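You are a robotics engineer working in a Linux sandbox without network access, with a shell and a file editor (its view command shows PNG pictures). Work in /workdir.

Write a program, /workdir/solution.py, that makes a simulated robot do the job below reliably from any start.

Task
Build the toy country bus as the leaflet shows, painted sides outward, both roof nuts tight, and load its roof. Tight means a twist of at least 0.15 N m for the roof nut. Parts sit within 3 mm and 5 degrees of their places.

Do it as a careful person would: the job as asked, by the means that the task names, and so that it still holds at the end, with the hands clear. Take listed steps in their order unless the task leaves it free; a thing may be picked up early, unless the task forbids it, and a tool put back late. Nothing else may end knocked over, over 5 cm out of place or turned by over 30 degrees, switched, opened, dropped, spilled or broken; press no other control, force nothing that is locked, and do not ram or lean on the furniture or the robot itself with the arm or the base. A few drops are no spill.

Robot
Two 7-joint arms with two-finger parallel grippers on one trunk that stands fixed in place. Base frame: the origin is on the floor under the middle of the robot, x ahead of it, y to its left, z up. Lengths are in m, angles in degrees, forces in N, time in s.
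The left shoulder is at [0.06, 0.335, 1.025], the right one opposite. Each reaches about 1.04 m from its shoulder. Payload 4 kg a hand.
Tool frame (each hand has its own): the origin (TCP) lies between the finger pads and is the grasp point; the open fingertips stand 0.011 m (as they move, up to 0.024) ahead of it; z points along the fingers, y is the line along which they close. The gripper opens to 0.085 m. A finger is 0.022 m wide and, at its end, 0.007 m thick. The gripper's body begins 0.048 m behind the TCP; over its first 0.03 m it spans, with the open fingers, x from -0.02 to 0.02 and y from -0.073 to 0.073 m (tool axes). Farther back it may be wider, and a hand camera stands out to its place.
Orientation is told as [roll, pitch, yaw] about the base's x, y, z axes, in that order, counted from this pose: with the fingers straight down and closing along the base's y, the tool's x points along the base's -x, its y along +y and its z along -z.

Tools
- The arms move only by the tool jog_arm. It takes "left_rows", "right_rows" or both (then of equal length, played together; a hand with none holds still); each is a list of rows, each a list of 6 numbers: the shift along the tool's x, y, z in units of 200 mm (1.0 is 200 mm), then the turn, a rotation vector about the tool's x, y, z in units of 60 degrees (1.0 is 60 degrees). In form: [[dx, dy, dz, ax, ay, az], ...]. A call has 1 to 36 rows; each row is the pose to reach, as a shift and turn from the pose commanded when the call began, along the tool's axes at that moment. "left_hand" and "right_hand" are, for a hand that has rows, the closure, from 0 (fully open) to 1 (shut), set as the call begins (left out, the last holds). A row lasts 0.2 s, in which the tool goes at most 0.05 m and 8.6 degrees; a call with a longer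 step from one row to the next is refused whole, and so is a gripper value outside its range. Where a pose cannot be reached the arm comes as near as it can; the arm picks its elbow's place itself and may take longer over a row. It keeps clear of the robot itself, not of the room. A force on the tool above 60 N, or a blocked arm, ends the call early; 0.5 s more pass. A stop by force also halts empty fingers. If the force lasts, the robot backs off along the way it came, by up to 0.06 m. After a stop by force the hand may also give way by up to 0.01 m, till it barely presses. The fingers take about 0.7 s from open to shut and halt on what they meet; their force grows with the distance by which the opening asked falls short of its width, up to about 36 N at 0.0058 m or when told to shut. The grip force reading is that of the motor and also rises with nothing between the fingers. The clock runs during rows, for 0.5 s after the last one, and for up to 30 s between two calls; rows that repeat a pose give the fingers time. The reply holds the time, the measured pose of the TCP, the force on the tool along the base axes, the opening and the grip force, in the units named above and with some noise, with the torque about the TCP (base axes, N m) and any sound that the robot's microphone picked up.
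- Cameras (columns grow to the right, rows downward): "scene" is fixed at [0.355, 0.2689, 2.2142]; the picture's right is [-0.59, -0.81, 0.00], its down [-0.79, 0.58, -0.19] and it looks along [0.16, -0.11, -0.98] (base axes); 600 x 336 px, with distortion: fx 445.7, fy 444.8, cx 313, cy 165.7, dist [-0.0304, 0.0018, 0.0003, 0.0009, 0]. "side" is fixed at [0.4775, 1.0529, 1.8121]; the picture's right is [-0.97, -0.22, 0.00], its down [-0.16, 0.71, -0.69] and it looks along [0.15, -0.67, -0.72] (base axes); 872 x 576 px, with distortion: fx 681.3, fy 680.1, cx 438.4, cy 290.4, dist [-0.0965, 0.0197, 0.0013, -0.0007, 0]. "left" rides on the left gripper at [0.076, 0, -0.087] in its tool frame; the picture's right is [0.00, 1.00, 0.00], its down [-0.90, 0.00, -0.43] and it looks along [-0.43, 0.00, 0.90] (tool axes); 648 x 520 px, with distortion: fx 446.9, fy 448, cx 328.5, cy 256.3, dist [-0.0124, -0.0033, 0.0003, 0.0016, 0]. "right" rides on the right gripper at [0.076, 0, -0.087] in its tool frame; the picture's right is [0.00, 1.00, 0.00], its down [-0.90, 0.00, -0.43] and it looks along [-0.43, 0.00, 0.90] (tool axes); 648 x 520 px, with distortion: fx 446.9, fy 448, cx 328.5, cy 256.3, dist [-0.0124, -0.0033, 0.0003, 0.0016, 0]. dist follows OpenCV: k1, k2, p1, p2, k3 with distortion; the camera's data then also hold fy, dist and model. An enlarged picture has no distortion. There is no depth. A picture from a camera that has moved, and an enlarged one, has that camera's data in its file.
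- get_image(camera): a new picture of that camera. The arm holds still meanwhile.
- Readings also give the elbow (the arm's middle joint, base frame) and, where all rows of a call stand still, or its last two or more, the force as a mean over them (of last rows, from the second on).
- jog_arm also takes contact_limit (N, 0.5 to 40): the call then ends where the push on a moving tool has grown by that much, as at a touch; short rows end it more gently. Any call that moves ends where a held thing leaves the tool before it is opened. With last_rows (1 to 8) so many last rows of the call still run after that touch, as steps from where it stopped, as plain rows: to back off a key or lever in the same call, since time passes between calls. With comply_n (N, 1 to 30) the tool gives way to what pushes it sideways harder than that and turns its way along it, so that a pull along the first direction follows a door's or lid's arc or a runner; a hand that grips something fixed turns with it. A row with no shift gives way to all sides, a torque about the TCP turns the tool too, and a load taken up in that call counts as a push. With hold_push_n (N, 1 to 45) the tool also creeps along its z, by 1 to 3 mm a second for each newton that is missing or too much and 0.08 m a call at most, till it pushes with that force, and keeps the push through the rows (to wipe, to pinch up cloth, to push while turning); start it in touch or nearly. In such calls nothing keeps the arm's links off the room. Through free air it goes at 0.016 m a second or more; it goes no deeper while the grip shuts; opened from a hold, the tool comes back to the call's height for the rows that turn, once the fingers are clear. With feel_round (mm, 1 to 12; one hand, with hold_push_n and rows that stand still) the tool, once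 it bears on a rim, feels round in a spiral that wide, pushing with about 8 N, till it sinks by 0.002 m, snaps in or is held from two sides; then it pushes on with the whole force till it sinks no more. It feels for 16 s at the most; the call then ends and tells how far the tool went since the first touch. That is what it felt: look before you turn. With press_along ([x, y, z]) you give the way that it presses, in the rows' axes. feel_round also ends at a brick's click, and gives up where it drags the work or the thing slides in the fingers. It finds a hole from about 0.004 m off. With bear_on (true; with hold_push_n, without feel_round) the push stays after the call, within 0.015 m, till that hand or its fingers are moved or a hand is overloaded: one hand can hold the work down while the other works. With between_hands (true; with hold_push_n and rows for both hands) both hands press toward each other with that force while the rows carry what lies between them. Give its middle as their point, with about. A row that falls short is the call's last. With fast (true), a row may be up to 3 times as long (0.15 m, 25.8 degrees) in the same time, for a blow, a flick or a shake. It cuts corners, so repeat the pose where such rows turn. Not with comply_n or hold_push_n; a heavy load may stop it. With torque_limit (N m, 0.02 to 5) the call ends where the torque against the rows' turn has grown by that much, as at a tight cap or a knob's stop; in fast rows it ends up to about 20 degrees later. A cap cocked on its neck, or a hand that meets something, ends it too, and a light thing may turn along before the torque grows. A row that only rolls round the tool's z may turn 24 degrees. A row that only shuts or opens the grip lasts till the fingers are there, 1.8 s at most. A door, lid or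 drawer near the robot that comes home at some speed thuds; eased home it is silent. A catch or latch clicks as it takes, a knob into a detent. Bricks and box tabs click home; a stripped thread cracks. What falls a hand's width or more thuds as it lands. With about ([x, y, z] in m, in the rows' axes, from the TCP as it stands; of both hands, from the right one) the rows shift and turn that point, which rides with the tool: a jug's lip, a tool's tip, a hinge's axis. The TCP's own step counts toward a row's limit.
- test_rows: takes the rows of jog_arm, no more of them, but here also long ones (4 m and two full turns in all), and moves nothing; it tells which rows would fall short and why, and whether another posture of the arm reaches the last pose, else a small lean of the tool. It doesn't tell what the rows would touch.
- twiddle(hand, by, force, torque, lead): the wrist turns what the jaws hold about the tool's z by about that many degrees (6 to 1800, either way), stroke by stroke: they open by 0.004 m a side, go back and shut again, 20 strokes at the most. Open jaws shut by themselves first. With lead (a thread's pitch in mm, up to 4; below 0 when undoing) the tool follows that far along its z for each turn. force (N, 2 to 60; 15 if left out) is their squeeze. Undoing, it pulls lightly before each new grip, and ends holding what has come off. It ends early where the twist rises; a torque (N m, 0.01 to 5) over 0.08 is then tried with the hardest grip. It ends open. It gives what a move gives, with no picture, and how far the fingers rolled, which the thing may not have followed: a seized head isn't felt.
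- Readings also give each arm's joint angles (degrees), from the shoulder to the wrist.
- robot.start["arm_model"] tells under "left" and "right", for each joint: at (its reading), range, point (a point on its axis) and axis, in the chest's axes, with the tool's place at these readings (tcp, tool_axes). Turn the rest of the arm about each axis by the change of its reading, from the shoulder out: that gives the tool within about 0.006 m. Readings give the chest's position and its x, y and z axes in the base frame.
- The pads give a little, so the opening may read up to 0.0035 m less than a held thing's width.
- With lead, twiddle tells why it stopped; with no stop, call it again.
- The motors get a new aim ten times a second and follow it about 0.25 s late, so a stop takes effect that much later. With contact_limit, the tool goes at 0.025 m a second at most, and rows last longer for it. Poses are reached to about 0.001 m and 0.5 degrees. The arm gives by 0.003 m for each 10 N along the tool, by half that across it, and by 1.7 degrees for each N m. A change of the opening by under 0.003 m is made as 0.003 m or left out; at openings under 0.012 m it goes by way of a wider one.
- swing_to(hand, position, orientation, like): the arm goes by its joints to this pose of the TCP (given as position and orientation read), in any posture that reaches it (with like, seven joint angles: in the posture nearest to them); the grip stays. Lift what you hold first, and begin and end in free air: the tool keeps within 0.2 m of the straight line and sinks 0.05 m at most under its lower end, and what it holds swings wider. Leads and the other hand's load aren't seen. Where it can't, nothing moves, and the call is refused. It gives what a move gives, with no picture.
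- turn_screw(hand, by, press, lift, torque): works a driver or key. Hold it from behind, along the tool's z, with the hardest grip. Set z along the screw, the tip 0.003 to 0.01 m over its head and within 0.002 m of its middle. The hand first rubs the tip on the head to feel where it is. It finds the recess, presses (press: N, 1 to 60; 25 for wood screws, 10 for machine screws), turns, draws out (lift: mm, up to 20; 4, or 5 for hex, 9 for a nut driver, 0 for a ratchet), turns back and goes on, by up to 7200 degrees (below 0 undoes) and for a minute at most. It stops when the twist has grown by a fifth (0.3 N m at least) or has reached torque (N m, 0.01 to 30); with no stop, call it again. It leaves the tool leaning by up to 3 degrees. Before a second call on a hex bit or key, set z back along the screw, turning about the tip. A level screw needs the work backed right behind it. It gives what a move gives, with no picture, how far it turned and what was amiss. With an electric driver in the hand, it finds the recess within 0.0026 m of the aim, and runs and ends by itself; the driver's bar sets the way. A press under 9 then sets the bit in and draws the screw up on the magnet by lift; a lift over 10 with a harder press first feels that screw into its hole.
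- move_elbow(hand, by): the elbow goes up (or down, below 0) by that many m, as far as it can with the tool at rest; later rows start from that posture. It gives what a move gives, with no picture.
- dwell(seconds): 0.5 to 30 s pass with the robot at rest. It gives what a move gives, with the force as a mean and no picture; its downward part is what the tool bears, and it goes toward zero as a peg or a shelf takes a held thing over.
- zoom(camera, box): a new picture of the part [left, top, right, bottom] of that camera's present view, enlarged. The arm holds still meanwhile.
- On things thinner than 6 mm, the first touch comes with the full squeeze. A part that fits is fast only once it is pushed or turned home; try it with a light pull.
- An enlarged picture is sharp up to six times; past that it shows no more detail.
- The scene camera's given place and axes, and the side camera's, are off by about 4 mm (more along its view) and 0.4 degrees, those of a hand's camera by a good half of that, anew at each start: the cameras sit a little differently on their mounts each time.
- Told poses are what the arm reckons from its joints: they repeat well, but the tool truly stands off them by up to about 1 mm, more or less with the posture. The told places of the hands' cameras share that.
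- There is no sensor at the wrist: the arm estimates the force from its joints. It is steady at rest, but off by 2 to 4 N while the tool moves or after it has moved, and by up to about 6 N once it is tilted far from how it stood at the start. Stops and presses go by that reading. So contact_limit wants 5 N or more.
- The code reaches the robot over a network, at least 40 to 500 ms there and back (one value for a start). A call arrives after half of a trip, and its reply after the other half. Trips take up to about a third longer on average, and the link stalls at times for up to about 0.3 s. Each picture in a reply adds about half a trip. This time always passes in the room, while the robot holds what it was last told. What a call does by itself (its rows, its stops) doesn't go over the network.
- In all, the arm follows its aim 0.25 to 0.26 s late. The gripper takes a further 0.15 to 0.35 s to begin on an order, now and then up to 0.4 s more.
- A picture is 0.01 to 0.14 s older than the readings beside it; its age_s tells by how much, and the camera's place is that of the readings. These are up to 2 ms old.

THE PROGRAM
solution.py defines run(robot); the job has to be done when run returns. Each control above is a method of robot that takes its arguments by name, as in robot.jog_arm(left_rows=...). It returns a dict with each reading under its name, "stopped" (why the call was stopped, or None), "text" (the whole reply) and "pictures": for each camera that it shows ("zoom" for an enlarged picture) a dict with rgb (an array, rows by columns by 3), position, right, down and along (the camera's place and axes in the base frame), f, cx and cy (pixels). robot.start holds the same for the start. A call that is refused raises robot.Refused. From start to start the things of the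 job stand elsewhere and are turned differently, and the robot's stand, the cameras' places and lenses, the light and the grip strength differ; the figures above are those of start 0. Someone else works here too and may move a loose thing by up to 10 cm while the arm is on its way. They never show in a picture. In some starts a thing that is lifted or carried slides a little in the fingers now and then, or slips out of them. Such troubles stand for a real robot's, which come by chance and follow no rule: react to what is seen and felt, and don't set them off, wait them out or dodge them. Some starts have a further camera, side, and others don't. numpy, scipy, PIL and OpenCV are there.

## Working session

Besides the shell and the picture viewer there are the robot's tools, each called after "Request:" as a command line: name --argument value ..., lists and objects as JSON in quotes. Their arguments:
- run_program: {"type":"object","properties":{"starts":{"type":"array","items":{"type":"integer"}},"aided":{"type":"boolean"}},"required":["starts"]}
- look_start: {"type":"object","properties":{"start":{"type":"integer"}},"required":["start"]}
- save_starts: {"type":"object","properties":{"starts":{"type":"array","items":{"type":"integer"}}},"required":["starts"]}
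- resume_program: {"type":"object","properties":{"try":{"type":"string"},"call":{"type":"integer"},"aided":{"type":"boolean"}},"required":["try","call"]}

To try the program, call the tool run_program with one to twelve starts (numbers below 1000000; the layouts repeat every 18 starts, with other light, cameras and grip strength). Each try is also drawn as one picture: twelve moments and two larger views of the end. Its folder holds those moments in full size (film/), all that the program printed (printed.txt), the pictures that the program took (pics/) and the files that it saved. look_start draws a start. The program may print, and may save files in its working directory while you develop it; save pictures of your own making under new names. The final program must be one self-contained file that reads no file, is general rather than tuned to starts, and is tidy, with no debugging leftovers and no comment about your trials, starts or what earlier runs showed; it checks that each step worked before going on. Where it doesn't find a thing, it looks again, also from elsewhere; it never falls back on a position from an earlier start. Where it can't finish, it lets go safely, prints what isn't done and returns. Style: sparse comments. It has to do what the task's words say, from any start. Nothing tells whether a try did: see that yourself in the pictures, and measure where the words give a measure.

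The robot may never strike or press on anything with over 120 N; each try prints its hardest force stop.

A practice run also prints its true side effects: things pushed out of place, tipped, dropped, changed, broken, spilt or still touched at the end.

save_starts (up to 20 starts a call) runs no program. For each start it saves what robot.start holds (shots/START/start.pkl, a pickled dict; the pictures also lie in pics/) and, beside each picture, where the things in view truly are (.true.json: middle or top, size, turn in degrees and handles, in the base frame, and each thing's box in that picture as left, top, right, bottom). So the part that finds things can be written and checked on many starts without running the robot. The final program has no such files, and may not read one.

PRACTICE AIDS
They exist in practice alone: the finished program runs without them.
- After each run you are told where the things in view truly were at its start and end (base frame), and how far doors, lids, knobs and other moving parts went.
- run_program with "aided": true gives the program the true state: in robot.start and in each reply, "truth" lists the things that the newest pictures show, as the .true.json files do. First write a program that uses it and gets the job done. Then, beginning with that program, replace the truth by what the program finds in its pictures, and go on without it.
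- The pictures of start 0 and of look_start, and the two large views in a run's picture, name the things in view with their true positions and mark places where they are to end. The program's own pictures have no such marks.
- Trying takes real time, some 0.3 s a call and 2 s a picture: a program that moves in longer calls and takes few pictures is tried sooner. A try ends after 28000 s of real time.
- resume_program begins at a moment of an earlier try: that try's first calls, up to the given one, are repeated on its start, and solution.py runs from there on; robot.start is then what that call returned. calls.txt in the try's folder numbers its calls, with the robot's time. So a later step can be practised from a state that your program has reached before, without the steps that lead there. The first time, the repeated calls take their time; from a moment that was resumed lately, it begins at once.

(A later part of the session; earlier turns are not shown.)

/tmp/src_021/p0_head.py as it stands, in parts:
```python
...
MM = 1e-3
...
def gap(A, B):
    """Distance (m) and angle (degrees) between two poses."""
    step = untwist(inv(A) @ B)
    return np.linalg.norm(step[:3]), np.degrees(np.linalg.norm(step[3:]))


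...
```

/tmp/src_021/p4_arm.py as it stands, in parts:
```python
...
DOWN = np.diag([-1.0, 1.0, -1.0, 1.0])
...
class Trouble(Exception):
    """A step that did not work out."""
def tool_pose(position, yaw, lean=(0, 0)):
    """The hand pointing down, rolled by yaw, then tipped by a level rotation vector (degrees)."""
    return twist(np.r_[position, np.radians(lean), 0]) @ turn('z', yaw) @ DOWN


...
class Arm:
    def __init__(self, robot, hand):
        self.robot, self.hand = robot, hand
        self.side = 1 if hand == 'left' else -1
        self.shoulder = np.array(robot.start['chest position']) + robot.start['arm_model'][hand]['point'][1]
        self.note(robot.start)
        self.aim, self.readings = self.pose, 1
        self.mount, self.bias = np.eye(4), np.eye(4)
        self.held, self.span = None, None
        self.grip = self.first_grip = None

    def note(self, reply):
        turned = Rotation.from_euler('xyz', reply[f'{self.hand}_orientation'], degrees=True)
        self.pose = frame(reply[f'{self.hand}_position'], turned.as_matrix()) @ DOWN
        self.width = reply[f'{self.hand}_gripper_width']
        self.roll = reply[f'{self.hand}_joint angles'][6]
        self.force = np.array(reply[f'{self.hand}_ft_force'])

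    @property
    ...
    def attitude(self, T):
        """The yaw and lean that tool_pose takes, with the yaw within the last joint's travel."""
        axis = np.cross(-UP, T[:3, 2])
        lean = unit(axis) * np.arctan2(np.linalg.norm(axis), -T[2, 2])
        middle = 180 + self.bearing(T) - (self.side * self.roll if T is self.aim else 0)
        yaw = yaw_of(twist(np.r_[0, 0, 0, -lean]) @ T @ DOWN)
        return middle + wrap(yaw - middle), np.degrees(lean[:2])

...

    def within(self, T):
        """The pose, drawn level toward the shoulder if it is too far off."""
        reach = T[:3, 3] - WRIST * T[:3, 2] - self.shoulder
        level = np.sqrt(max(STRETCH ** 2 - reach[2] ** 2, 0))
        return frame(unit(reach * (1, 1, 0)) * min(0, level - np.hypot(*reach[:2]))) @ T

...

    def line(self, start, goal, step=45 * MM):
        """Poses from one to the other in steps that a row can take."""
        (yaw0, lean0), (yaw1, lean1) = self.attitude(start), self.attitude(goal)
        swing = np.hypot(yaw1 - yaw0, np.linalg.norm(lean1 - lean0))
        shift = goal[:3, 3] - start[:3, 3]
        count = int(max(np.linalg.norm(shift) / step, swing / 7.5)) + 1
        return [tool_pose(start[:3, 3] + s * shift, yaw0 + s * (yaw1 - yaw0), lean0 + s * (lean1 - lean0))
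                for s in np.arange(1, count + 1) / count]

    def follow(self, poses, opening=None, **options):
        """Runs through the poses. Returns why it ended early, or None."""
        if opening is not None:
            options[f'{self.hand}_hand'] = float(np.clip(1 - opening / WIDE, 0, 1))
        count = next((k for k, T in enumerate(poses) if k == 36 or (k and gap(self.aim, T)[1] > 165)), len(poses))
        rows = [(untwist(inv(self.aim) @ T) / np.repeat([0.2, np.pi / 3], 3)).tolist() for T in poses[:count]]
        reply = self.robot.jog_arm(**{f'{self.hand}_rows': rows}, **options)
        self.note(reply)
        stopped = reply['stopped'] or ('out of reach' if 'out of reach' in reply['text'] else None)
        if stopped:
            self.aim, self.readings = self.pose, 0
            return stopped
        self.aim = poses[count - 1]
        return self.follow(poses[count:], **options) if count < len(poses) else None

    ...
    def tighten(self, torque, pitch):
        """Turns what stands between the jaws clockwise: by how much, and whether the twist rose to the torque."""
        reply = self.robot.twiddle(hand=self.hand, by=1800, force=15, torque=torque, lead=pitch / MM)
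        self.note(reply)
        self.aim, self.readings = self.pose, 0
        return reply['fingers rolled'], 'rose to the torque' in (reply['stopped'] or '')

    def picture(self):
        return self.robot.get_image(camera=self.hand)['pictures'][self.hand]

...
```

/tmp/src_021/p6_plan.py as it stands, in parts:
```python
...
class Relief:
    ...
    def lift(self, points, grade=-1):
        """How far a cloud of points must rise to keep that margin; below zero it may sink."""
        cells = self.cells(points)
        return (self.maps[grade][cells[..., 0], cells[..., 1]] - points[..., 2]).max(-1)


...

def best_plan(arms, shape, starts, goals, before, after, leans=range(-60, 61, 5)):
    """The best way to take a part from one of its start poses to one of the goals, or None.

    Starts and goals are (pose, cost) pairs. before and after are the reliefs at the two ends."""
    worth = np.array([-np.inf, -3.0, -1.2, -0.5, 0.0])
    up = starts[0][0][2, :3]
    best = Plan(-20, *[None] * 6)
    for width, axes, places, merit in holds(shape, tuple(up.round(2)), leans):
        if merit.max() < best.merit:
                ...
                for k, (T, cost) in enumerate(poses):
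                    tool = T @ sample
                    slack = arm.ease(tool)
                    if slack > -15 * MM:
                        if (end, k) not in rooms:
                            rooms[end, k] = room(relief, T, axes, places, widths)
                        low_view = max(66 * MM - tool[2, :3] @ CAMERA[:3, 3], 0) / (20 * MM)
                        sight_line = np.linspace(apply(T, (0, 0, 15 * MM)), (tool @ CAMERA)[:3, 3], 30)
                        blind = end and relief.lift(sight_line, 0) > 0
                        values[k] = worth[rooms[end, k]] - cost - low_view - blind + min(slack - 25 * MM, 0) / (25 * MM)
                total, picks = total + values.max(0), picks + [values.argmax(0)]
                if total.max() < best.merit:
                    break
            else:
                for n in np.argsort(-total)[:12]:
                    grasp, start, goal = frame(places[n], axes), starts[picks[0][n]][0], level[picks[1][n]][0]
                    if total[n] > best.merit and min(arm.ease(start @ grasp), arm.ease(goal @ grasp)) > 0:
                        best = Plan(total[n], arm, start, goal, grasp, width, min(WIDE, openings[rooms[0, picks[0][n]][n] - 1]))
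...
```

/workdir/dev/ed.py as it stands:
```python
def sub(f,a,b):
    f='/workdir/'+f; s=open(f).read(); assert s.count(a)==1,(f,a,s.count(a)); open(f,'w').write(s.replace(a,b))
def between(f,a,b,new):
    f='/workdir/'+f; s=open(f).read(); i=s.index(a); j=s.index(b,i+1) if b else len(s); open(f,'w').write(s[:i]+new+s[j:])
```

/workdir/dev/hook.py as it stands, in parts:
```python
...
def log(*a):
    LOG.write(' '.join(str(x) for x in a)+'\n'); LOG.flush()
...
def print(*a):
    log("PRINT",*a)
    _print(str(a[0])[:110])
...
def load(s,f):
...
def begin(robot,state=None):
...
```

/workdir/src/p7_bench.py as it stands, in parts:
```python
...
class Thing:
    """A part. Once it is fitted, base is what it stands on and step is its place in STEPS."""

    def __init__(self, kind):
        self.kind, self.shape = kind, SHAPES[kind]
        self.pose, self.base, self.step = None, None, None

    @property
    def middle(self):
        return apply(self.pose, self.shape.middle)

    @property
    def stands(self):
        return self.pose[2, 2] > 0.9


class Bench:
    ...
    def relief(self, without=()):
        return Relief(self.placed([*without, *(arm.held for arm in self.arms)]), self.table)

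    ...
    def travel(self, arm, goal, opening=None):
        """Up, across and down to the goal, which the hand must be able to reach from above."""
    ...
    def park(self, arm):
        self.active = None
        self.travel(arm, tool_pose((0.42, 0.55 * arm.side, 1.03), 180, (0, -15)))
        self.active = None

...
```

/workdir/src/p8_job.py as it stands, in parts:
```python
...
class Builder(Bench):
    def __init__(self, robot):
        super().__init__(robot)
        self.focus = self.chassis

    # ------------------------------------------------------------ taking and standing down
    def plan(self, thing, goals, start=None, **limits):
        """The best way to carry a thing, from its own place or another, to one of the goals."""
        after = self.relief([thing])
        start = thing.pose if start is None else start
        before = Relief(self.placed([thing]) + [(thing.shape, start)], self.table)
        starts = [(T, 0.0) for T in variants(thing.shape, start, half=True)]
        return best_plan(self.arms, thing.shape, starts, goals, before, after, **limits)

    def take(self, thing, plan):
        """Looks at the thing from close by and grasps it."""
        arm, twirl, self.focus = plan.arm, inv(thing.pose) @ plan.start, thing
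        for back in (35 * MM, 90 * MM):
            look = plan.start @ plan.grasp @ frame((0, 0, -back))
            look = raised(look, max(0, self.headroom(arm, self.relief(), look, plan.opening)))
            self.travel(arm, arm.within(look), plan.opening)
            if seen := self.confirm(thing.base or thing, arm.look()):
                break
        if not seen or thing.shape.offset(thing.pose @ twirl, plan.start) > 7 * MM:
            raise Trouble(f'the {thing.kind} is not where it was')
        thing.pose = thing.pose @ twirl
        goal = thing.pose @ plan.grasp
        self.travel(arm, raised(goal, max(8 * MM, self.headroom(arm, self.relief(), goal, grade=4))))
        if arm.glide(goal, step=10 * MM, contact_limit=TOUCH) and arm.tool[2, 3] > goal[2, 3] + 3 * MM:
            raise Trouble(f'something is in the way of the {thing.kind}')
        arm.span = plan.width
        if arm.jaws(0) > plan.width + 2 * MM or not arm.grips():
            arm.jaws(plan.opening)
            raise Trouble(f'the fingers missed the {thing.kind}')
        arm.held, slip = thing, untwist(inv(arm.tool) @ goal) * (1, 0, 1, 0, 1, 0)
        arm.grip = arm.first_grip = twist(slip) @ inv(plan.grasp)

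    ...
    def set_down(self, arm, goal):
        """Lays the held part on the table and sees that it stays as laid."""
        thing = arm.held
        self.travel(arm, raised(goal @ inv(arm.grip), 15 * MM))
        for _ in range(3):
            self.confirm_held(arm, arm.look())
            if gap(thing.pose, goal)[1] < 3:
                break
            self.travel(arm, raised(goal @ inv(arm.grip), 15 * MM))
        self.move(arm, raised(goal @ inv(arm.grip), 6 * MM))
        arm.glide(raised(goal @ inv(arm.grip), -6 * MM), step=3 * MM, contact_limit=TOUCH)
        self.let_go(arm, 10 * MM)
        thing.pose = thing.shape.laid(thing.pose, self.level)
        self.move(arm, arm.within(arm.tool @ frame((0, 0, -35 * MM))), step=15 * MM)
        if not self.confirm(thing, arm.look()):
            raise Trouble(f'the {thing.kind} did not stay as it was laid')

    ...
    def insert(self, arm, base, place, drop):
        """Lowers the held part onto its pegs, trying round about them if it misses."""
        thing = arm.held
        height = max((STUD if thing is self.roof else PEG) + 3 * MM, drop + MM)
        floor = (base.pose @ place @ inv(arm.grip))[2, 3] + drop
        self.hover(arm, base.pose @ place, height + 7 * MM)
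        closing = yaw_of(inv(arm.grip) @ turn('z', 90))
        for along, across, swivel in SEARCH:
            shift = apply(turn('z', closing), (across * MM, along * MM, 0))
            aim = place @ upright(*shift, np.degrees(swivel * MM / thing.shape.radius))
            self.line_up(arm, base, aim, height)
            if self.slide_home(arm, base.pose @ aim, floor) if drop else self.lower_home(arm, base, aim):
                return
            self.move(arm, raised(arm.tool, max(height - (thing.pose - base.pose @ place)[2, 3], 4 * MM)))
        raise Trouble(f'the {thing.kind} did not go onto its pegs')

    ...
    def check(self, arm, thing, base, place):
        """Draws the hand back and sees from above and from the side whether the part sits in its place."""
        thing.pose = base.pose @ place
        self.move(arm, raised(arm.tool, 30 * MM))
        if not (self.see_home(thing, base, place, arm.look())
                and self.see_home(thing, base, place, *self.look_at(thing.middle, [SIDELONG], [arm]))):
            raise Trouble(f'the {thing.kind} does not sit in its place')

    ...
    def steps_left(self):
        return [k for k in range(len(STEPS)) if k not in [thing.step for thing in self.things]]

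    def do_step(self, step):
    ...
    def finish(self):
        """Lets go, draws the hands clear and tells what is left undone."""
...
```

```bash
cd /workdir/dev; cat ../runs/030_start328/log.txt | cut -c1-220 | head -70
```

```text
== #353 t0 cpu1 board
 #353 t0 take board m-3.1 left w22 o34 at (-5.0 22.5 11.0) yaw 277>240 lean (-24.8 -3.2) ease 134 123 from (641.5 415.2) to (647.0 444.7) up (-0.00 1.00 0.00)>(-1.00 0.00 0.00) lean2 (56.4 -32.4)
     #354 J left [-15, 53, 13, 73, -36, 65, -41] elbow [0.38, 0.43, 1.27] [0.63, 0.43, 0.81] [6, -22, -99]
     #355 J left [-16, 55, 15, 72, -39, 68, -52] elbow [0.39, 0.43, 1.26] [0.63, 0.43, 0.8] [0, -25, -83]
   #356 fit board q1.00 (0.5 -0.5 0.5)(-0.0 -0.0 -0.1) e149
     #357 J left [-15, 56, 14, 73, -40, 66, -52] elbow [0.4, 0.42, 1.26] [0.63, 0.42, 0.78] [0, -25, -83]
     #358 J left [-15, 56, 14, 73, -40, 66, -52] elbow [0.4, 0.42, 1.26] [0.63, 0.42, 0.78] [0, -25, -83]
     #359 J left [-15, 58, 14, 73, -40, 64, -52] elbow [0.4, 0.43, 1.25] [0.63, 0.42, 0.77] [0, -25, -83]
     #360 J left [-15, 58, 14, 73, -40, 64, -52] elbow [0.4, 0.43, 1.25] [0.63, 0.42, 0.77] [0, -25, -83]
   #360 gripped 22.1 (-0.0 -0.0 -0.5)(0.0 0.0 0.0)
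     #361 J left [-14, 50, 15, 70, -37, 73, -57] elbow [0.37, 0.41, 1.29] [0.63, 0.42, 0.86] [0, -25, -83]
     #362 J left [59, 77, 70, 108, -7, 14, -82] elbow [0.28, -0.02, 1.11] [0.63, 0.43, 0.86] [1, 65, -119]
     #363 J left [58, 78, 70, 107, -7, 14, -82] elbow [0.28, -0.02, 1.11] [0.63, 0.43, 0.85] [0, 65, -120]
   #364 fit board held q0.96 (0.1 0.1 -0.1)(-0.2 -0.3 0.0) e135
     #365 J left [58, 79, 70, 107, -8, 14, -83] elbow [0.28, -0.02, 1.1] [0.63, 0.43, 0.84] [0, 65, -120]
   #366 jog_arm | stopped in row 5 (left hand): TOUCH [[-1.0, 1.6, 3.1]]
     #366 J left [58, 80, 69, 107, -8, 14, -83] elbow [0.29, -0.02, 1.1] [0.63, 0.43, 0.84] [0, 65, -120]
     #367 J left [58, 80, 69, 107, -8, 14, -83] elbow [0.29, -0.02, 1.1] [0.63, 0.43, 0.84] [0, 65, -120]
     #368 J left [63, 78, 71, 108, -8, 17, -83] elbow [0.26, -0.03, 1.11] [0.61, 0.4, 0.85] [0, 65, -120]
   #369 fit board q0.99 (0.6 -0.3 -0.1)(-0.0 0.0 0.0) e147
 #369 t712 take board m-0.8 left w12 o24 at (-83.0 0.0 31.0) yaw 150>270 lean (-29.7 -52.1) ease 90 52 from (647.5 444.5) to (637.4 450.2) up (-1.00 0.00 0.00)>(0.00 0.00 1.00) lean2 (-30.0 -0.1)
     #370 J left [65, 67, 77, 108, -3, 23, -76] elbow [0.24, -0.02, 1.19] [0.61, 0.4, 0.95] [-2, 65, -121]
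     #371 J left [-42, 35, 1, 112, 93, -56, -38] elbow [0.24, 0.5, 1.37] [0.59, 0.48, 0.95] [0, 60, 151]
     #372 J left [-42, 37, 1, 113, 92, -56, -36] elbow [0.24, 0.5, 1.36] [0.59, 0.48, 0.93] [0, 60, 151]
   #373 fit board q0.99 (0.8 1.0 -0.1)(-0.1 0.0 -0.0) e169
     #374 J left [-42, 34, 1, 112, 94, -57, -40] elbow [0.23, 0.49, 1.37] [0.59, 0.48, 0.95] [0, 60, 150]
     #375 J left [-39, 35, 0, 110, 92, -54, -41] elbow [0.25, 0.49, 1.37] [0.62, 0.46, 0.95] [0, 60, 150]
     #376 J left [-39, 36, 0, 110, 92, -54, -41] elbow [0.25, 0.49, 1.37] [0.62, 0.46, 0.95] [0, 60, 150]
     #377 J left [-39, 40, 0, 111, 88, -54, -34] elbow [0.27, 0.51, 1.35] [0.62, 0.46, 0.92] [0, 60, 150]
     #378 J left [-39, 40, 0, 111, 88, -54, -34] elbow [0.27, 0.51, 1.35] [0.62, 0.46, 0.92] [0, 60, 150]
   #378 gripped 12.0 (0.4 0.0 -0.3)(0.0 0.1 0.0)
     #379 J left [-39, 38, 0, 111, 90, -54, -37] elbow [0.26, 0.5, 1.36] [0.62, 0.46, 0.93] [0, 60, 150]
   #380 jog_arm | left hand out of reach, approached as far as the arm can: row 14 (row 14: joint 7 at its end (1 is at the shoulder); short by 0.004 m and 6.0 degrees) [[0.9, -1.4, 0.4]]
     #380 J left [-7, 61, 69, 65, 99, -106, -175] elbow [0.43, 0.38, 1.22] [0.63, 0.51, 0.93] [29, -17, -127]
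   #381 jog_arm | left hand out of reach, approached as far as the arm can: row 1 (row 1: joint 7 at its end (1 is at the shoulder); short by 0.027 m and 7.0 degrees) [[0.7, 0.0, 0.7]]
     #381 J left [-5, 65, 77, 65, 92, -111, -175] elbow [0.44, 0.38, 1.2] [0.63, 0.51, 0.93] [28, -18, -126]
   #382 fit board held q0.82 (0.1 0.3 -0.1)(-0.5 0.2 -0.1) e86
   #383 jog_arm | left hand out of reach, approached as far as the arm can: row 1 (row 1: joint 7 at its end (1 is at the shoulder); short by 0.024 m and 7.0 degrees) [[0.7, 0.0, 0.7]]
     #383 J left [-5, 65, 77, 65, 93, -111, -175] elbow [0.44, 0.38, 1.2] [0.63, 0.51, 0.93] [28, -18, -126]
   #384 jog_arm | left hand out of reach, approached as far as the arm can: row 1 (row 1: joint 7 at its end (1 is at the shoulder); short by 0.028 m and 7.0 degrees) [[-0.4, -1.6, 2.3]]
     #384 J left [-6, 64, 76, 66, 94, -110, -175] elbow [0.44, 0.38, 1.2] [0.63, 0.51, 0.93] [28, -18, -126]
   #385 fit board held q0.84 (0.1 0.3 0.0)(-0.4 0.2 -0.0) e84
   #386 jog_arm | left hand out of reach, approached as far as the arm can: row 1 (row 1: joint 7 at its end (1 is at the shoulder); short by 0.024 m and 8.0 degrees) [[-0.4, -1.5, 2.3]]
     #386 J left [-6, 64, 76, 66, 94, -110, -175] elbow [0.44, 0.38, 1.2] [0.63, 0.51, 0.93] [28, -18, -126]
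   #387 jog_arm | left hand out of reach, approached as far as the arm can: row 1 (row 1: joint 7 at its end (1 is at the shoulder); short by 0.028 m and 7.0 degrees) [[0.5, -0.8, 1.6]]
     #387 J left [-5, 64, 76, 66, 94, -110, -175] elbow [0.44, 0.38, 1.2] [0.63, 0.51, 0.93] [28, -18, -126]
   #388 fit board held q0.86 (-0.1 0.0 0.1)(-0.1 0.0 0.1) e80
   #389 jog_arm | left hand out of reach, approached as far as the arm can: row 1 (row 1: joint 7 at its end (1 is at the shoulder); short by 0.023 m and 8.0 degrees) [[0.5, -0.7, 1.6]]
     #389 J left [-6, 64, 76, 66, 94, -110, -175] elbow [0.44, 0.38, 1.2] [0.63, 0.51, 0.93] [28, -18, -126]
   #390 jog_arm | left hand out of reach, approached as far as the arm can: row 1 (row 1: joint 7 at its end (1 is at the shoulder); short by 0.028 m and 7.0 degrees) [[-0.8, 0.8, 0.5]]
     #390 J left [-5, 64, 76, 66, 94, -110, -175] elbow [0.44, 0.37, 1.2] [0.63, 0.51, 0.93] [28, -17, -126]
   #391 jog_arm | left hand out of reach, approached as far as the arm can: row 1 (row 1: joint 7 at its end (1 is at the shoulder); short by 0.029 m and 7.0 degrees) [[1.2, -0.1, -0.5]]
     #391 J left [-5, 64, 76, 66, 94, -110, -175] elbow [0.44, 0.37, 1.2] [0.63, 0.51, 0.92] [28, -17, -126]
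   #392 jog_arm | left hand out of reach, approached as far as the arm can: row 2 (row 2: joint 6, 7 at its end (1 is at the shoulder); short by 0.003 m and 1.0 degrees) [[-1.4, 1.1, -1.5]]
     #392 J left [-4, 70, 86, 66, 85, -117, -175] elbow [0.46, 0.37, 1.16] [0.63, 0.51, 0.92] [28, -18, -126]
     #393 J left [-4, 70, 86, 66, 85, -117, -175] elbow [0.46, 0.37, 1.16] [0.63, 0.51, 0.92] [28, -18, -126]
     #394 J left [-6, 66, 84, 64, 89, -117, -175] elbow [0.44, 0.38, 1.19] [0.62, 0.53, 0.95] [28, -17, -126]
   #395 fit board q0.53 (-0.3 1.6 0.0)(-0.0 0.0 18.3) e178
PRINT END Trouble('the board did not stay as it was laid')
```

```bash
cd /workdir/dev; export OMP_NUM_THREADS=1 OPENBLAS_NUM_THREADS=1; cp -r ../src /workdir/dev/src_028
python3 - <<'EOF'
from ed import *
f='src/p4_arm.py'
between(f,"    def line(self, start, goal","    def follow(self",'''    def line(self, start, goal, step=45 * MM):
        """Poses from one to the other in steps that a row can take.

        From one strong lean to another the hand goes by way of upright, else the wrist may flip over."""
        (yaw0, lean0), (yaw1, lean1) = self.attitude(start), self.attitude(goal)
        out, back, across = np.linalg.norm([lean0, lean1, lean1 - lean0], axis=1)
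        upright_at = out / (out + back) if max(out, back) > 35 and min(out, back, across / 3) > 8 else None
        swing = np.hypot(yaw1 - yaw0, out + back if upright_at else across)
        shift = goal[:3, 3] - start[:3, 3]
        count = int(max(np.linalg.norm(shift) / step, swing / 7.5)) + 1
        knots, leans = ((0, upright_at, 1), (lean0, (0, 0), lean1)) if upright_at else ((0, 1), (lean0, lean1))
        return [tool_pose(start[:3, 3] + s * shift, yaw0 + s * (yaw1 - yaw0), [np.interp(s, knots, part) for part in zip(*leans)])
                for s in np.arange(1, count + 1) / count]

''')
sub(f,"        self.roll = reply[f'{self.hand}_joint angles'][6]\n        self.force = np.array(reply[f'{self.hand}_ft_force'])\n","        self.bend, self.roll = reply[f'{self.hand}_joint angles'][5:]\n")
sub(f,"        self.grip = self.first_grip = None\n","        self.grip = self.first_grip = None\n        self.mishaps = []\n")
sub(f,"    def within(self, T):",'''    def dread(self, T):
        """The cost of a pose that is like one where a grasp went wrong."""
        return sum(2 * max(1 - angle / 60, 0) for distance, angle in (gap(T, U) for U in self.mishaps) if distance < 60 * MM)

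    def within(self, T):''')
sub(f,"    def picture(self):",'''    def swing(self, T):
        """Goes to a pose by the joints, into the posture that the arm had at the start."""
        angles = Rotation.from_matrix((T @ DOWN)[:3, :3]).as_euler('xyz', degrees=True)
        self.note(self.robot.swing_to(hand=self.hand, position=T[:3, 3].tolist(), orientation=angles.tolist(),
                                      like=list(self.robot.start['arm_model'][self.hand]['at'])))
        self.aim, self.readings = self.pose, 0

    def picture(self):''')
EOF
grep -n "\.force" ../src/*.py hook.py
cat > e15.py <<'EOF'
JOINTS=True
def run(robot):
    b=begin(robot,'/workdir/runs/028_start328/state_426.pkl'); a=b.arms[0]
    b.park(a)
    for T in (a.aim, tool_pose((0.45,0.5,1.1),180,(0,-30)), tool_pose((0.5,0.5,1.1),180,(0,-60))):
        try:
            b.travel(a,T); a.swing(T); log('swung',a.bend,a.roll)
            if a.bend>0: break
        except robot.Refused as e: log('refused',e)
    b.park(a)
EOF
./build.sh dev/hook.py dev/e15.py
```

```text
2041 solution.py
```

Request:
resume_program --try "028_start328" --call 426

```text
start 328: the program ran to its end; ended at 882 s after 4 calls; force stops 0; side effects: none; picture: runs/031_start328/film.png
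truly, at the start (base frame, m): bus chassis middle [0.731, 0.081, 0.769], turned -88.0 degrees; radiator grille middle [0.643, 0.557, 0.761], turned -103.0 degrees; bus bonnet middle [0.595, 0.199, 0.76], turned -92.0 degrees; windscreen frame middle [0.594, 0.445, 0.792], turned -107.0 degrees; bus tailboard middle [0.602, 0.392, 0.792], turned -85.0 degrees; green bus seat middle [0.581, -0.082, 0.765], turned -67.0 degrees; orange bus seat middle [0.614, -0.218, 0.765], turned -110.0 degrees; purple bus seat middle [0.582, -0.137, 0.765], turned -89.0 degrees; teal bus seat middle [0.576, -0.296, 0.765], turned -97.0 degrees; bus side board middle [0.575, 0.06, 0.751], turned -90.0 degrees; bus side board middle [0.613, 0.06, 0.751], turned -84.0 degrees; bus roof middle [0.808, 0.429, 0.751], turned -103.0 degrees; roof crest middle [0.599, 0.261, 0.751], turned -93.0 degrees; bus ladder middle [0.587, -0.358, 0.792], turned -124.0 degrees; toy coffee sack middle [0.68, -0.135, 0.755], turned -99.0 degrees; toy orange load middle [0.715, -0.209, 0.754], turned -95.0 degrees
truly, at the end (base frame, m): bus chassis middle [0.62, -0.029, 0.769], turned -90.0 degrees; radiator grille middle [0.62, 0.136, 0.811], turned -90.0 degrees; bus bonnet middle [0.62, 0.094, 0.81], turned -90.0 degrees; windscreen frame middle [0.621, 0.054, 0.842], turned -90.0 degrees; bus tailboard middle [0.621, -0.15, 0.842], turned -90.0 degrees; green bus seat middle [0.62, 0.017, 0.815], turned -90.0 degrees; orange bus seat middle [0.62, -0.025, 0.815], turned -90.0 degrees; purple bus seat middle [0.621, -0.067, 0.815], turned -90.0 degrees; teal bus seat middle [0.621, -0.109, 0.815], turned -90.0 degrees; bus side board middle [0.665, -0.047, 0.801], turned 90.0 degrees; bus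 side board middle [0.615, 0.441, 0.746], turned -92.0 degrees; bus roof middle [0.808, 0.429, 0.751], turned -103.0 degrees; roof crest middle [0.599, 0.261, 0.751], turned -93.0 degrees; bus ladder middle [0.587, -0.358, 0.792], turned -124.0 degrees; toy coffee sack middle [0.614, -0.27, 0.755], turned -92.0 degrees; toy orange load middle [0.715, -0.209, 0.754], turned -95.0 degrees
```

```bash
cd /workdir/dev; cat ../runs/031_start328/log.txt ../runs/031_start328/printed.txt | cut -c1-400 | head -70
```

```text
     #427 J left [23, 40, 104, 105, 126, -87, -92] elbow [0.32, 0.24, 1.34] [0.42, 0.55, 1.03] [0, 15, 180]
     #428 J left [22, 40, 104, 104, 126, -88, -92] elbow [0.32, 0.24, 1.34] [0.42, 0.55, 1.03] [0, 15, 180]
   #429 swing_to |  [[-0.6, 0.2, 0.1]]
     #429 J left [-4, 9, 41, 104, -19, 59, 52] elbow [0.13, 0.34, 1.44] [0.42, 0.55, 1.03] [0, 15, 180]
swung 58.9 52.3
     #430 J left [-4, 9, 41, 104, -19, 60, 52] elbow [0.13, 0.34, 1.44] [0.42, 0.55, 1.03] [0, 15, -180]
```

```bash
cd /workdir/dev; export OMP_NUM_THREADS=1 OPENBLAS_NUM_THREADS=1
python3 - <<'EOF'
import pickle,glob
for f in sorted(glob.glob('/workdir/shots/*/start.pkl'))[:30]:
    s=pickle.load(open(f,'rb')); print(f.split('/')[-2],[[round(x) for x in s['arm_model'][h]['at']] for h in ('left','right')])
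from ed import *
f='src/p4_arm.py'
sub(f,"        self.mishaps = []\n","")
between(f,"    def dread(self, T):","    def within(self, T):","")
sub(f,"""    @property
    def tool(self):""",'''    def command(self, control, **arguments):
        try:
            reply = getattr(self.robot, control)(**arguments)
        except self.robot.Refused as refusal:
            raise Trouble(f'the {self.hand} arm refused: {refusal}')
        self.note(reply)
        return reply

    @property
    def tool(self):''')
sub(f,"""        reply = self.robot.jog_arm(**{f'{self.hand}_rows': rows}, **options)
        self.note(reply)
""","""        reply = self.command('jog_arm', **{f'{self.hand}_rows': rows}, **options)
""")
sub(f,"""        reply = self.robot.twiddle(hand=self.hand, by=1800, force=15, torque=torque, lead=pitch / MM)
        self.note(reply)
""","""        reply = self.command('twiddle', hand=self.hand, by=1800, force=15, torque=torque, lead=pitch / MM)
""")
between(f,"    def swing(self, T):","    def picture(self):",'''    def unwind(self):
        """Swings the arm into the posture that it had at the start; the hand comes back to its pose."""
        angles = Rotation.from_matrix((self.aim @ DOWN)[:3, :3]).as_euler('xyz', degrees=True)
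        self.command('swing_to', hand=self.hand, position=self.aim[:3, 3].tolist(), orientation=angles.tolist(),
                     like=list(self.robot.start['arm_model'][self.hand]['at']))
        self.aim, self.readings = self.pose, 0

''')
f='src/p6_plan.py'
sub(f,"def best_plan(arms, shape, starts, goals, before, after, leans=range(-60, 61, 5)):","""def dread(arm, tool, failures):
    \"\"\"The cost of a hand pose like those of grasps that have failed; one failure may be chance.\"\"\"
    return 2 * max(sum(max(1 - gap(tool, T)[1] / 60, 0) for other, T in failures if other is arm) - 1, 0)


def best_plan(arms, shape, starts, goals, before, after, failures=(), leans=range(-60, 61, 5)):""")
sub(f,"""                        blind = end and relief.lift(sight_line, 0) > 0
                        values[k] = worth[rooms[end, k]] - cost - low_view - blind + min(slack - 25 * MM, 0) / (25 * MM)""",
"""                        risk = relief.lift(sight_line, 0) > 0 if end else dread(arm, tool, failures)
                        values[k] = worth[rooms[end, k]] - cost - low_view - risk + min(slack - 25 * MM, 0) / (25 * MM)""")
sub('src/p7_bench.py',"        self.pose, self.base, self.step = None, None, None\n","        self.pose, self.base, self.step = None, None, None\n        self.failures = []\n")
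f='src/p8_job.py'
sub(f,"        self.focus = self.chassis\n","        self.focus, self.attempt = self.chassis, None\n")
sub(f,"starts, goals, before, after, **limits)","starts, goals, before, after, thing.failures, **limits)")
sub(f,'''    def take(self, thing, plan):
        """Looks at the thing from close by and grasps it."""
        arm, twirl, self.focus = plan.arm, inv(thing.pose) @ plan.start, thing
''','''    def failure(self, text):
        """A trouble that may lie with the latest grasp."""
        self.focus.failures.append(self.attempt)
        return Trouble(text)

    def take(self, thing, plan):
        """Looks at the thing from close by and grasps it."""
        arm, twirl = plan.arm, inv(thing.pose) @ plan.start
        self.focus, self.attempt = thing, (arm, plan.start @ plan.grasp)
        if arm.bend < 0:
            self.park(arm)
            arm.unwind()
''')
sub(f,"raise Trouble(f'something is in the way of the {thing.kind}')","raise self.failure(f'the fingers did not get down to the {thing.kind}')")
sub(f,"raise Trouble(f'the fingers missed","raise self.failure(f'the fingers missed")
sub(f,"raise Trouble(f'the {thing.kind} did not stay as","raise self.failure(f'the {thing.kind} did not stay as")
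sub(f,"raise Trouble(f'the {thing.kind} did not go onto","raise self.failure(f'the {thing.kind} did not go onto")
sub(f,"raise Trouble(f'the {thing.kind} does not sit in","raise self.failure(f'the {thing.kind} does not sit in")
EOF
cat > e15.py <<'EOF'
JOINTS=True
def run(robot):
    b=begin(robot,'/workdir/runs/028_start328/state_353.pkl')
    try: b.do_step(b.steps_left()[0])
    except (Trouble,SystemExit) as e: print('END '+repr(e))
    except Exception: log(traceback.format_exc()); print('CRASH')
    b.finish()
EOF
./build.sh dev/hook.py dev/e15.py
```

```text
0 [[-3, 18, -40, 81, 12, 85, 143], [-37, 33, -75, 88, 31, 84, 141]]
1 [[-18, 30, -51, 85, 23, 76, 145], [-27, 32, -64, 85, 28, 81, 142]]
10 [[-8, 20, -48, 82, 15, 84, 140], [-22, 18, -59, 88, 16, 83, 143]]
11 [[0, 16, -34, 80, 9, 86, 147], [-15, 29, -47, 86, 21, 75, 146]]
12 [[6, 21, -33, 84, 12, 79, 141], [-18, 30, -55, 80, 24, 83, 144]]
13 [[7, 20, -30, 86, 10, 77, 143], [-41, 38, -84, 91, 38, 85, 135]]
14 [[-6, 28, -38, 80, 18, 78, 147], [-39, 35, -83, 82, 35, 92, 139]]
15 [[7, 16, -26, 79, 7, 86, 147], [-3, 18, -41, 80, 12, 86, 143]]
16 [[-7, 23, -33, 79, 13, 82, 154], [-16, 16, -50, 83, 12, 87, 146]]
17 [[-6, 17, -40, 88, 11, 78, 145], [-38, 33, -76, 87, 32, 85, 141]]
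2 [[-2, 31, -39, 75, 20, 80, 143], [-48, 5, -2, 96, 0, 79, -134]]
3 [[-10, 32, -48, 79, 24, 79, 141], [-3, 17, -38, 79, 10, 88, 146]]
4 [[-28, 35, -70, 84, 33, 84, 138], [-16, 30, -54, 79, 24, 82, 143]]
5 [[-5, 29, -39, 79, 18, 79, 147], [-26, 32, -63, 86, 28, 79, 142]]
6 [[0, 11, -26, 84, 5, 86, 154], [-30, 17, -65, 85, 15, 88, 145]]
7 [[-28, 38, -72, 86, 36, 82, 134], [-41, 26, -88, 88, 26, 91, 134]]
8 [[5, 19, -30, 85, 10, 79, 144], [-33, 33, -73, 86, 32, 84, 140]]
9 [[6, 21, -32, 85, 11, 77, 141], [-33, 21, -73, 90, 20, 84, 139]]
2054 solution.py
```

Request:
resume_program --try "028_start328" --call 353

```text
start 328: the program ran to its end; ended at 781 s after 52 calls; force stops 0; side effects: none; picture: runs/032_start328/film.png
truly, at the start (base frame, m): bus chassis middle [0.731, 0.081, 0.769], turned -88.0 degrees; radiator grille middle [0.643, 0.557, 0.761], turned -103.0 degrees; bus bonnet middle [0.595, 0.199, 0.76], turned -92.0 degrees; windscreen frame middle [0.594, 0.445, 0.792], turned -107.0 degrees; bus tailboard middle [0.602, 0.392, 0.792], turned -85.0 degrees; green bus seat middle [0.581, -0.082, 0.765], turned -67.0 degrees; orange bus seat middle [0.614, -0.218, 0.765], turned -110.0 degrees; purple bus seat middle [0.582, -0.137, 0.765], turned -89.0 degrees; teal bus seat middle [0.576, -0.296, 0.765], turned -97.0 degrees; bus side board middle [0.575, 0.06, 0.751], turned -90.0 degrees; bus side board middle [0.613, 0.06, 0.751], turned -84.0 degrees; bus roof middle [0.808, 0.429, 0.751], turned -103.0 degrees; roof crest middle [0.599, 0.261, 0.751], turned -93.0 degrees; bus ladder middle [0.587, -0.358, 0.792], turned -124.0 degrees; toy coffee sack middle [0.68, -0.135, 0.755], turned -99.0 degrees; toy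 orange load middle [0.715, -0.209, 0.754], turned -95.0 degrees
truly, at the end (base frame, m): 
END Trouble('the left arm was stopped: stopped in row 6 (left hand): the held thing left the tool; the command
Not done. Still to be fitted: board, roof, nut, nut, ladder, crest, wheel, churn, suitcase, oranges, sack.
```

```bash
cd /workdir/dev; cat ../runs/032_start328/log.txt | cut -c1-200 | head -90
```

```text
== #353 t0 cpu1 board
 #353 t0 take board m-3.1 left w22 o34 at (-5.0 22.5 11.0) yaw 277>240 lean (-24.8 -3.2) ease 134 123 from (641.5 415.2) to (647.0 444.7) up (-0.00 1.00 0.00)>(-1.00 0.00 0.00) lean2 (56.4 -32.4)
     #354 J left [-16, 53, 13, 73, -36, 66, -41] elbow [0.38, 0.43, 1.27] [0.63, 0.43, 0.81] [7, -22, -98]
     #355 J left [-16, 55, 15, 72, -39, 69, -53] elbow [0.39, 0.43, 1.26] [0.63, 0.43, 0.8] [0, -25, -83]
   #356 fit board q1.00 (0.6 -0.5 0.5)(-0.0 -0.0 -0.1) e149
     #357 J left [-14, 56, 14, 73, -40, 66, -53] elbow [0.4, 0.42, 1.26] [0.63, 0.42, 0.78] [0, -25, -83]
     #358 J left [-14, 57, 14, 73, -40, 66, -52] elbow [0.4, 0.42, 1.25] [0.63, 0.42, 0.78] [0, -25, -83]
     #359 J left [-15, 58, 14, 73, -40, 64, -52] elbow [0.4, 0.43, 1.25] [0.63, 0.42, 0.77] [0, -25, -83]
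     #360 J left [-15, 58, 14, 73, -40, 64, -52] elbow [0.4, 0.43, 1.25] [0.63, 0.42, 0.77] [0, -25, -83]
   #360 gripped 22.1 (0.2 -0.0 -0.1)(0.0 0.0 0.0)
     #361 J left [-14, 51, 15, 70, -37, 73, -57] elbow [0.38, 0.41, 1.29] [0.63, 0.42, 0.86] [0, -25, -83]
     #362 J left [58, 76, 69, 107, 3, 14, -91] elbow [0.29, -0.01, 1.12] [0.63, 0.43, 0.86] [0, 65, -120]
     #363 J left [58, 76, 68, 107, 2, 14, -91] elbow [0.29, -0.01, 1.12] [0.63, 0.43, 0.85] [0, 65, -120]
   #364 fit board held q0.97 (0.1 -0.0 -0.2)(-0.4 0.1 0.0) e135
     #365 J left [58, 78, 68, 107, 2, 13, -92] elbow [0.29, -0.02, 1.11] [0.63, 0.43, 0.84] [0, 65, -120]
   #366 jog_arm | stopped in row 4 (left hand): TOUCH [[-1.3, 1.6, 2.6]]
     #366 J left [58, 78, 68, 107, 1, 13, -92] elbow [0.29, -0.02, 1.1] [0.63, 0.43, 0.84] [0, 65, -120]
     #367 J left [58, 78, 68, 107, 1, 13, -92] elbow [0.29, -0.02, 1.1] [0.63, 0.43, 0.84] [0, 65, -120]
     #368 J left [62, 77, 69, 108, 1, 16, -92] elbow [0.26, -0.03, 1.12] [0.61, 0.4, 0.85] [0, 65, -120]
   #369 fit board q0.99 (0.1 -0.3 -0.0)(0.0 0.0 0.0) e147
 #369 t713 take board m-0.8 left w12 o24 at (-83.0 0.0 31.0) yaw 150>270 lean (-30.0 -52.0) ease 91 52 from (647.3 444.5) to (637.4 450.2) up (-1.00 0.00 0.00)>(0.00 0.00 1.00) lean2 (-30.0 -0.1)
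     #370 J left [65, 65, 75, 108, 6, 22, -84] elbow [0.23, -0.01, 1.2] [0.61, 0.4, 0.95] [0, 65, -120]
     #371 J left [-81, 53, -62, 111, -41, 17, 110] elbow [0.11, 0.66, 1.28] [0.6, 0.48, 0.95] [-1, 60, 149]
     #372 J left [-81, 56, -62, 112, -40, 14, 112] elbow [0.11, 0.67, 1.26] [0.6, 0.47, 0.93] [0, 60, 150]
   #373 fit board q0.98 (1.4 -0.9 0.1)(-0.1 0.0 0.1) e169
     #374 J left [-81, 53, -62, 111, -40, 17, 110] elbow [0.1, 0.66, 1.28] [0.59, 0.47, 0.95] [0, 60, 150]
     #375 J left [-76, 53, -61, 108, -41, 15, 107] elbow [0.14, 0.66, 1.28] [0.62, 0.46, 0.95] [1, 60, 150]
     #376 J left [-76, 54, -61, 108, -41, 15, 108] elbow [0.14, 0.66, 1.28] [0.62, 0.46, 0.95] [0, 60, 150]
     #377 J left [-76, 61, -63, 110, -39, 10, 111] elbow [0.14, 0.69, 1.24] [0.62, 0.46, 0.92] [1, 60, 151]
     #378 J left [-76, 61, -63, 110, -39, 10, 111] elbow [0.14, 0.68, 1.24] [0.62, 0.46, 0.92] [1, 60, 151]
   #378 gripped 12.0 (-0.2 0.0 -0.3)(0.0 -0.2 0.0)
     #379 J left [-76, 58, -62, 109, -39, 11, 110] elbow [0.14, 0.68, 1.25] [0.62, 0.46, 0.93] [1, 60, 151]
     #380 J left [-28, 60, 14, 36, -36, 102, -55] elbow [0.38, 0.51, 1.23] [0.64, 0.53, 0.93] [0, -30, -90]
     #381 J left [-28, 68, 13, 47, -36, 86, -47] elbow [0.4, 0.52, 1.18] [0.64, 0.53, 0.79] [0, -30, -90]
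   #382 fit board held q0.99 (-0.1 -0.1 0.2)(0.0 -0.0 0.0) e81
     #383 J left [-28, 69, 12, 46, -36, 85, -47] elbow [0.4, 0.52, 1.18] [0.64, 0.53, 0.78] [0, -30, -90]
   #384 jog_arm | stopped in row 5 (left hand): TOUCH [[-0.6, -1.0, 1.0]]
     #384 J left [-28, 70, 12, 46, -36, 85, -46] elbow [0.41, 0.52, 1.17] [0.64, 0.53, 0.77] [0, -30, -90]
     #385 J left [-28, 70, 12, 46, -36, 85, -46] elbow [0.41, 0.52, 1.17] [0.64, 0.53, 0.77] [0, -30, -90]
     #386 J left [-29, 69, 13, 42, -36, 90, -48] elbow [0.4, 0.53, 1.18] [0.64, 0.55, 0.8] [0, -30, -90]
   #387 fit board q0.99 (0.3 -0.1 0.3)(-0.0 -0.0 -0.1) e169
     #388 J left [-8, 55, 8, 44, -6, 84, 14] elbow [0.4, 0.38, 1.27] [0.69, 0.45, 0.91] [0, -3, 180]
     #390 J left [43, 38, 56, 112, -15, 23, -98] elbow [0.26, 0.16, 1.35] [0.57, 0.42, 0.9] [29, 16, -65]
  mark not cream 1.27
  hole shade 1.01
 #391 t754 take board m2.8 left w12 o24 at (5.0 0.0 35.5) yaw 90>90 lean (-0.0 -0.0) ease 103 66 from (638.3 450.2) to (575.6 -47.3)
     #392 J left [-15, 45, -11, 82, 16, 50, 44] elbow [0.35, 0.41, 1.32] [0.62, 0.44, 0.83] [-7, -1, 133]
     #393 J left [-24, 54, -24, 71, 22, 60, 87] elbow [0.37, 0.47, 1.28] [0.64, 0.45, 0.81] [0, 0, 90]
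   #394 fit board q0.98 (-0.6 0.0 -0.0)(-0.0 -0.0 0.1) e145
     #395 J left [-23, 55, -24, 72, 23, 58, 86] elbow [0.37, 0.47, 1.27] [0.64, 0.44, 0.79] [0, 0, 90]
     #396 J left [-23, 55, -24, 72, 23, 57, 86] elbow [0.37, 0.47, 1.27] [0.64, 0.44, 0.79] [0, 0, 90]
     #397 J left [-23, 56, -23, 73, 23, 56, 86] elbow [0.38, 0.47, 1.26] [0.64, 0.44, 0.78] [0, 0, 90]
     #398 J left [-23, 56, -23, 73, 23, 56, 86] elbow [0.38, 0.47, 1.26] [0.64, 0.44, 0.78] [0, 0, 90]
   #398 gripped 12.0 (-0.8 0.0 0.5)(0.0 -0.3 0.0)
     #399 J left [-23, 45, -26, 61, 19, 77, 90] elbow [0.33, 0.45, 1.32] [0.64, 0.44, 0.94] [0, 0, 90]
   #400 jog_arm | heard: thud / stopped in row 6 (left hand): the held thing left the tool; the commanded pose is now the measured one [[0.1, -2.0, -0.4]]
     #400 J left [0, 42, -26, 68, 18, 74, 65] elbow [0.34, 0.34, 1.34] [0.61, 0.2, 0.94] [0, 0, 90]
PRINT END Trouble('the left arm was stopped: stopped in row 6 (left hand): the held thing left the tool; the commanded pose is now the measured one')
     #401 J left [0, 42, -26, 68, 18, 74, 65] elbow [0.34, 0.34, 1.34] [0.61, 0.2, 0.94] [0, 0, 90]
     #402 J left [0, 42, -26, 68, 18, 74, 65] elbow [0.34, 0.34, 1.34] [0.61, 0.2, 0.94] [0, 0, 90]
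     #403 J left [0, 41, -26, 67, 18, 76, 65] elbow [0.33, 0.34, 1.34] [0.61, 0.2, 0.96] [0, 0, 90]
     #404 J left [-42, 9, -4, 102, -10, 58, 43] elbow [0.1, 0.38, 1.44] [0.42, 0.55, 1.03] [0, 15, 180]
     #405 J right [-20, 8, 22, 104, -15, 58, 48] elbow [0.11, -0.36, 1.44] [0.42, -0.55, 1.03] [0, 15, 180]
PRINT Not done. Still to be fitted: board, roof, nut, nut, ladder, crest, wheel, churn, suitcase, oranges, sack.
```

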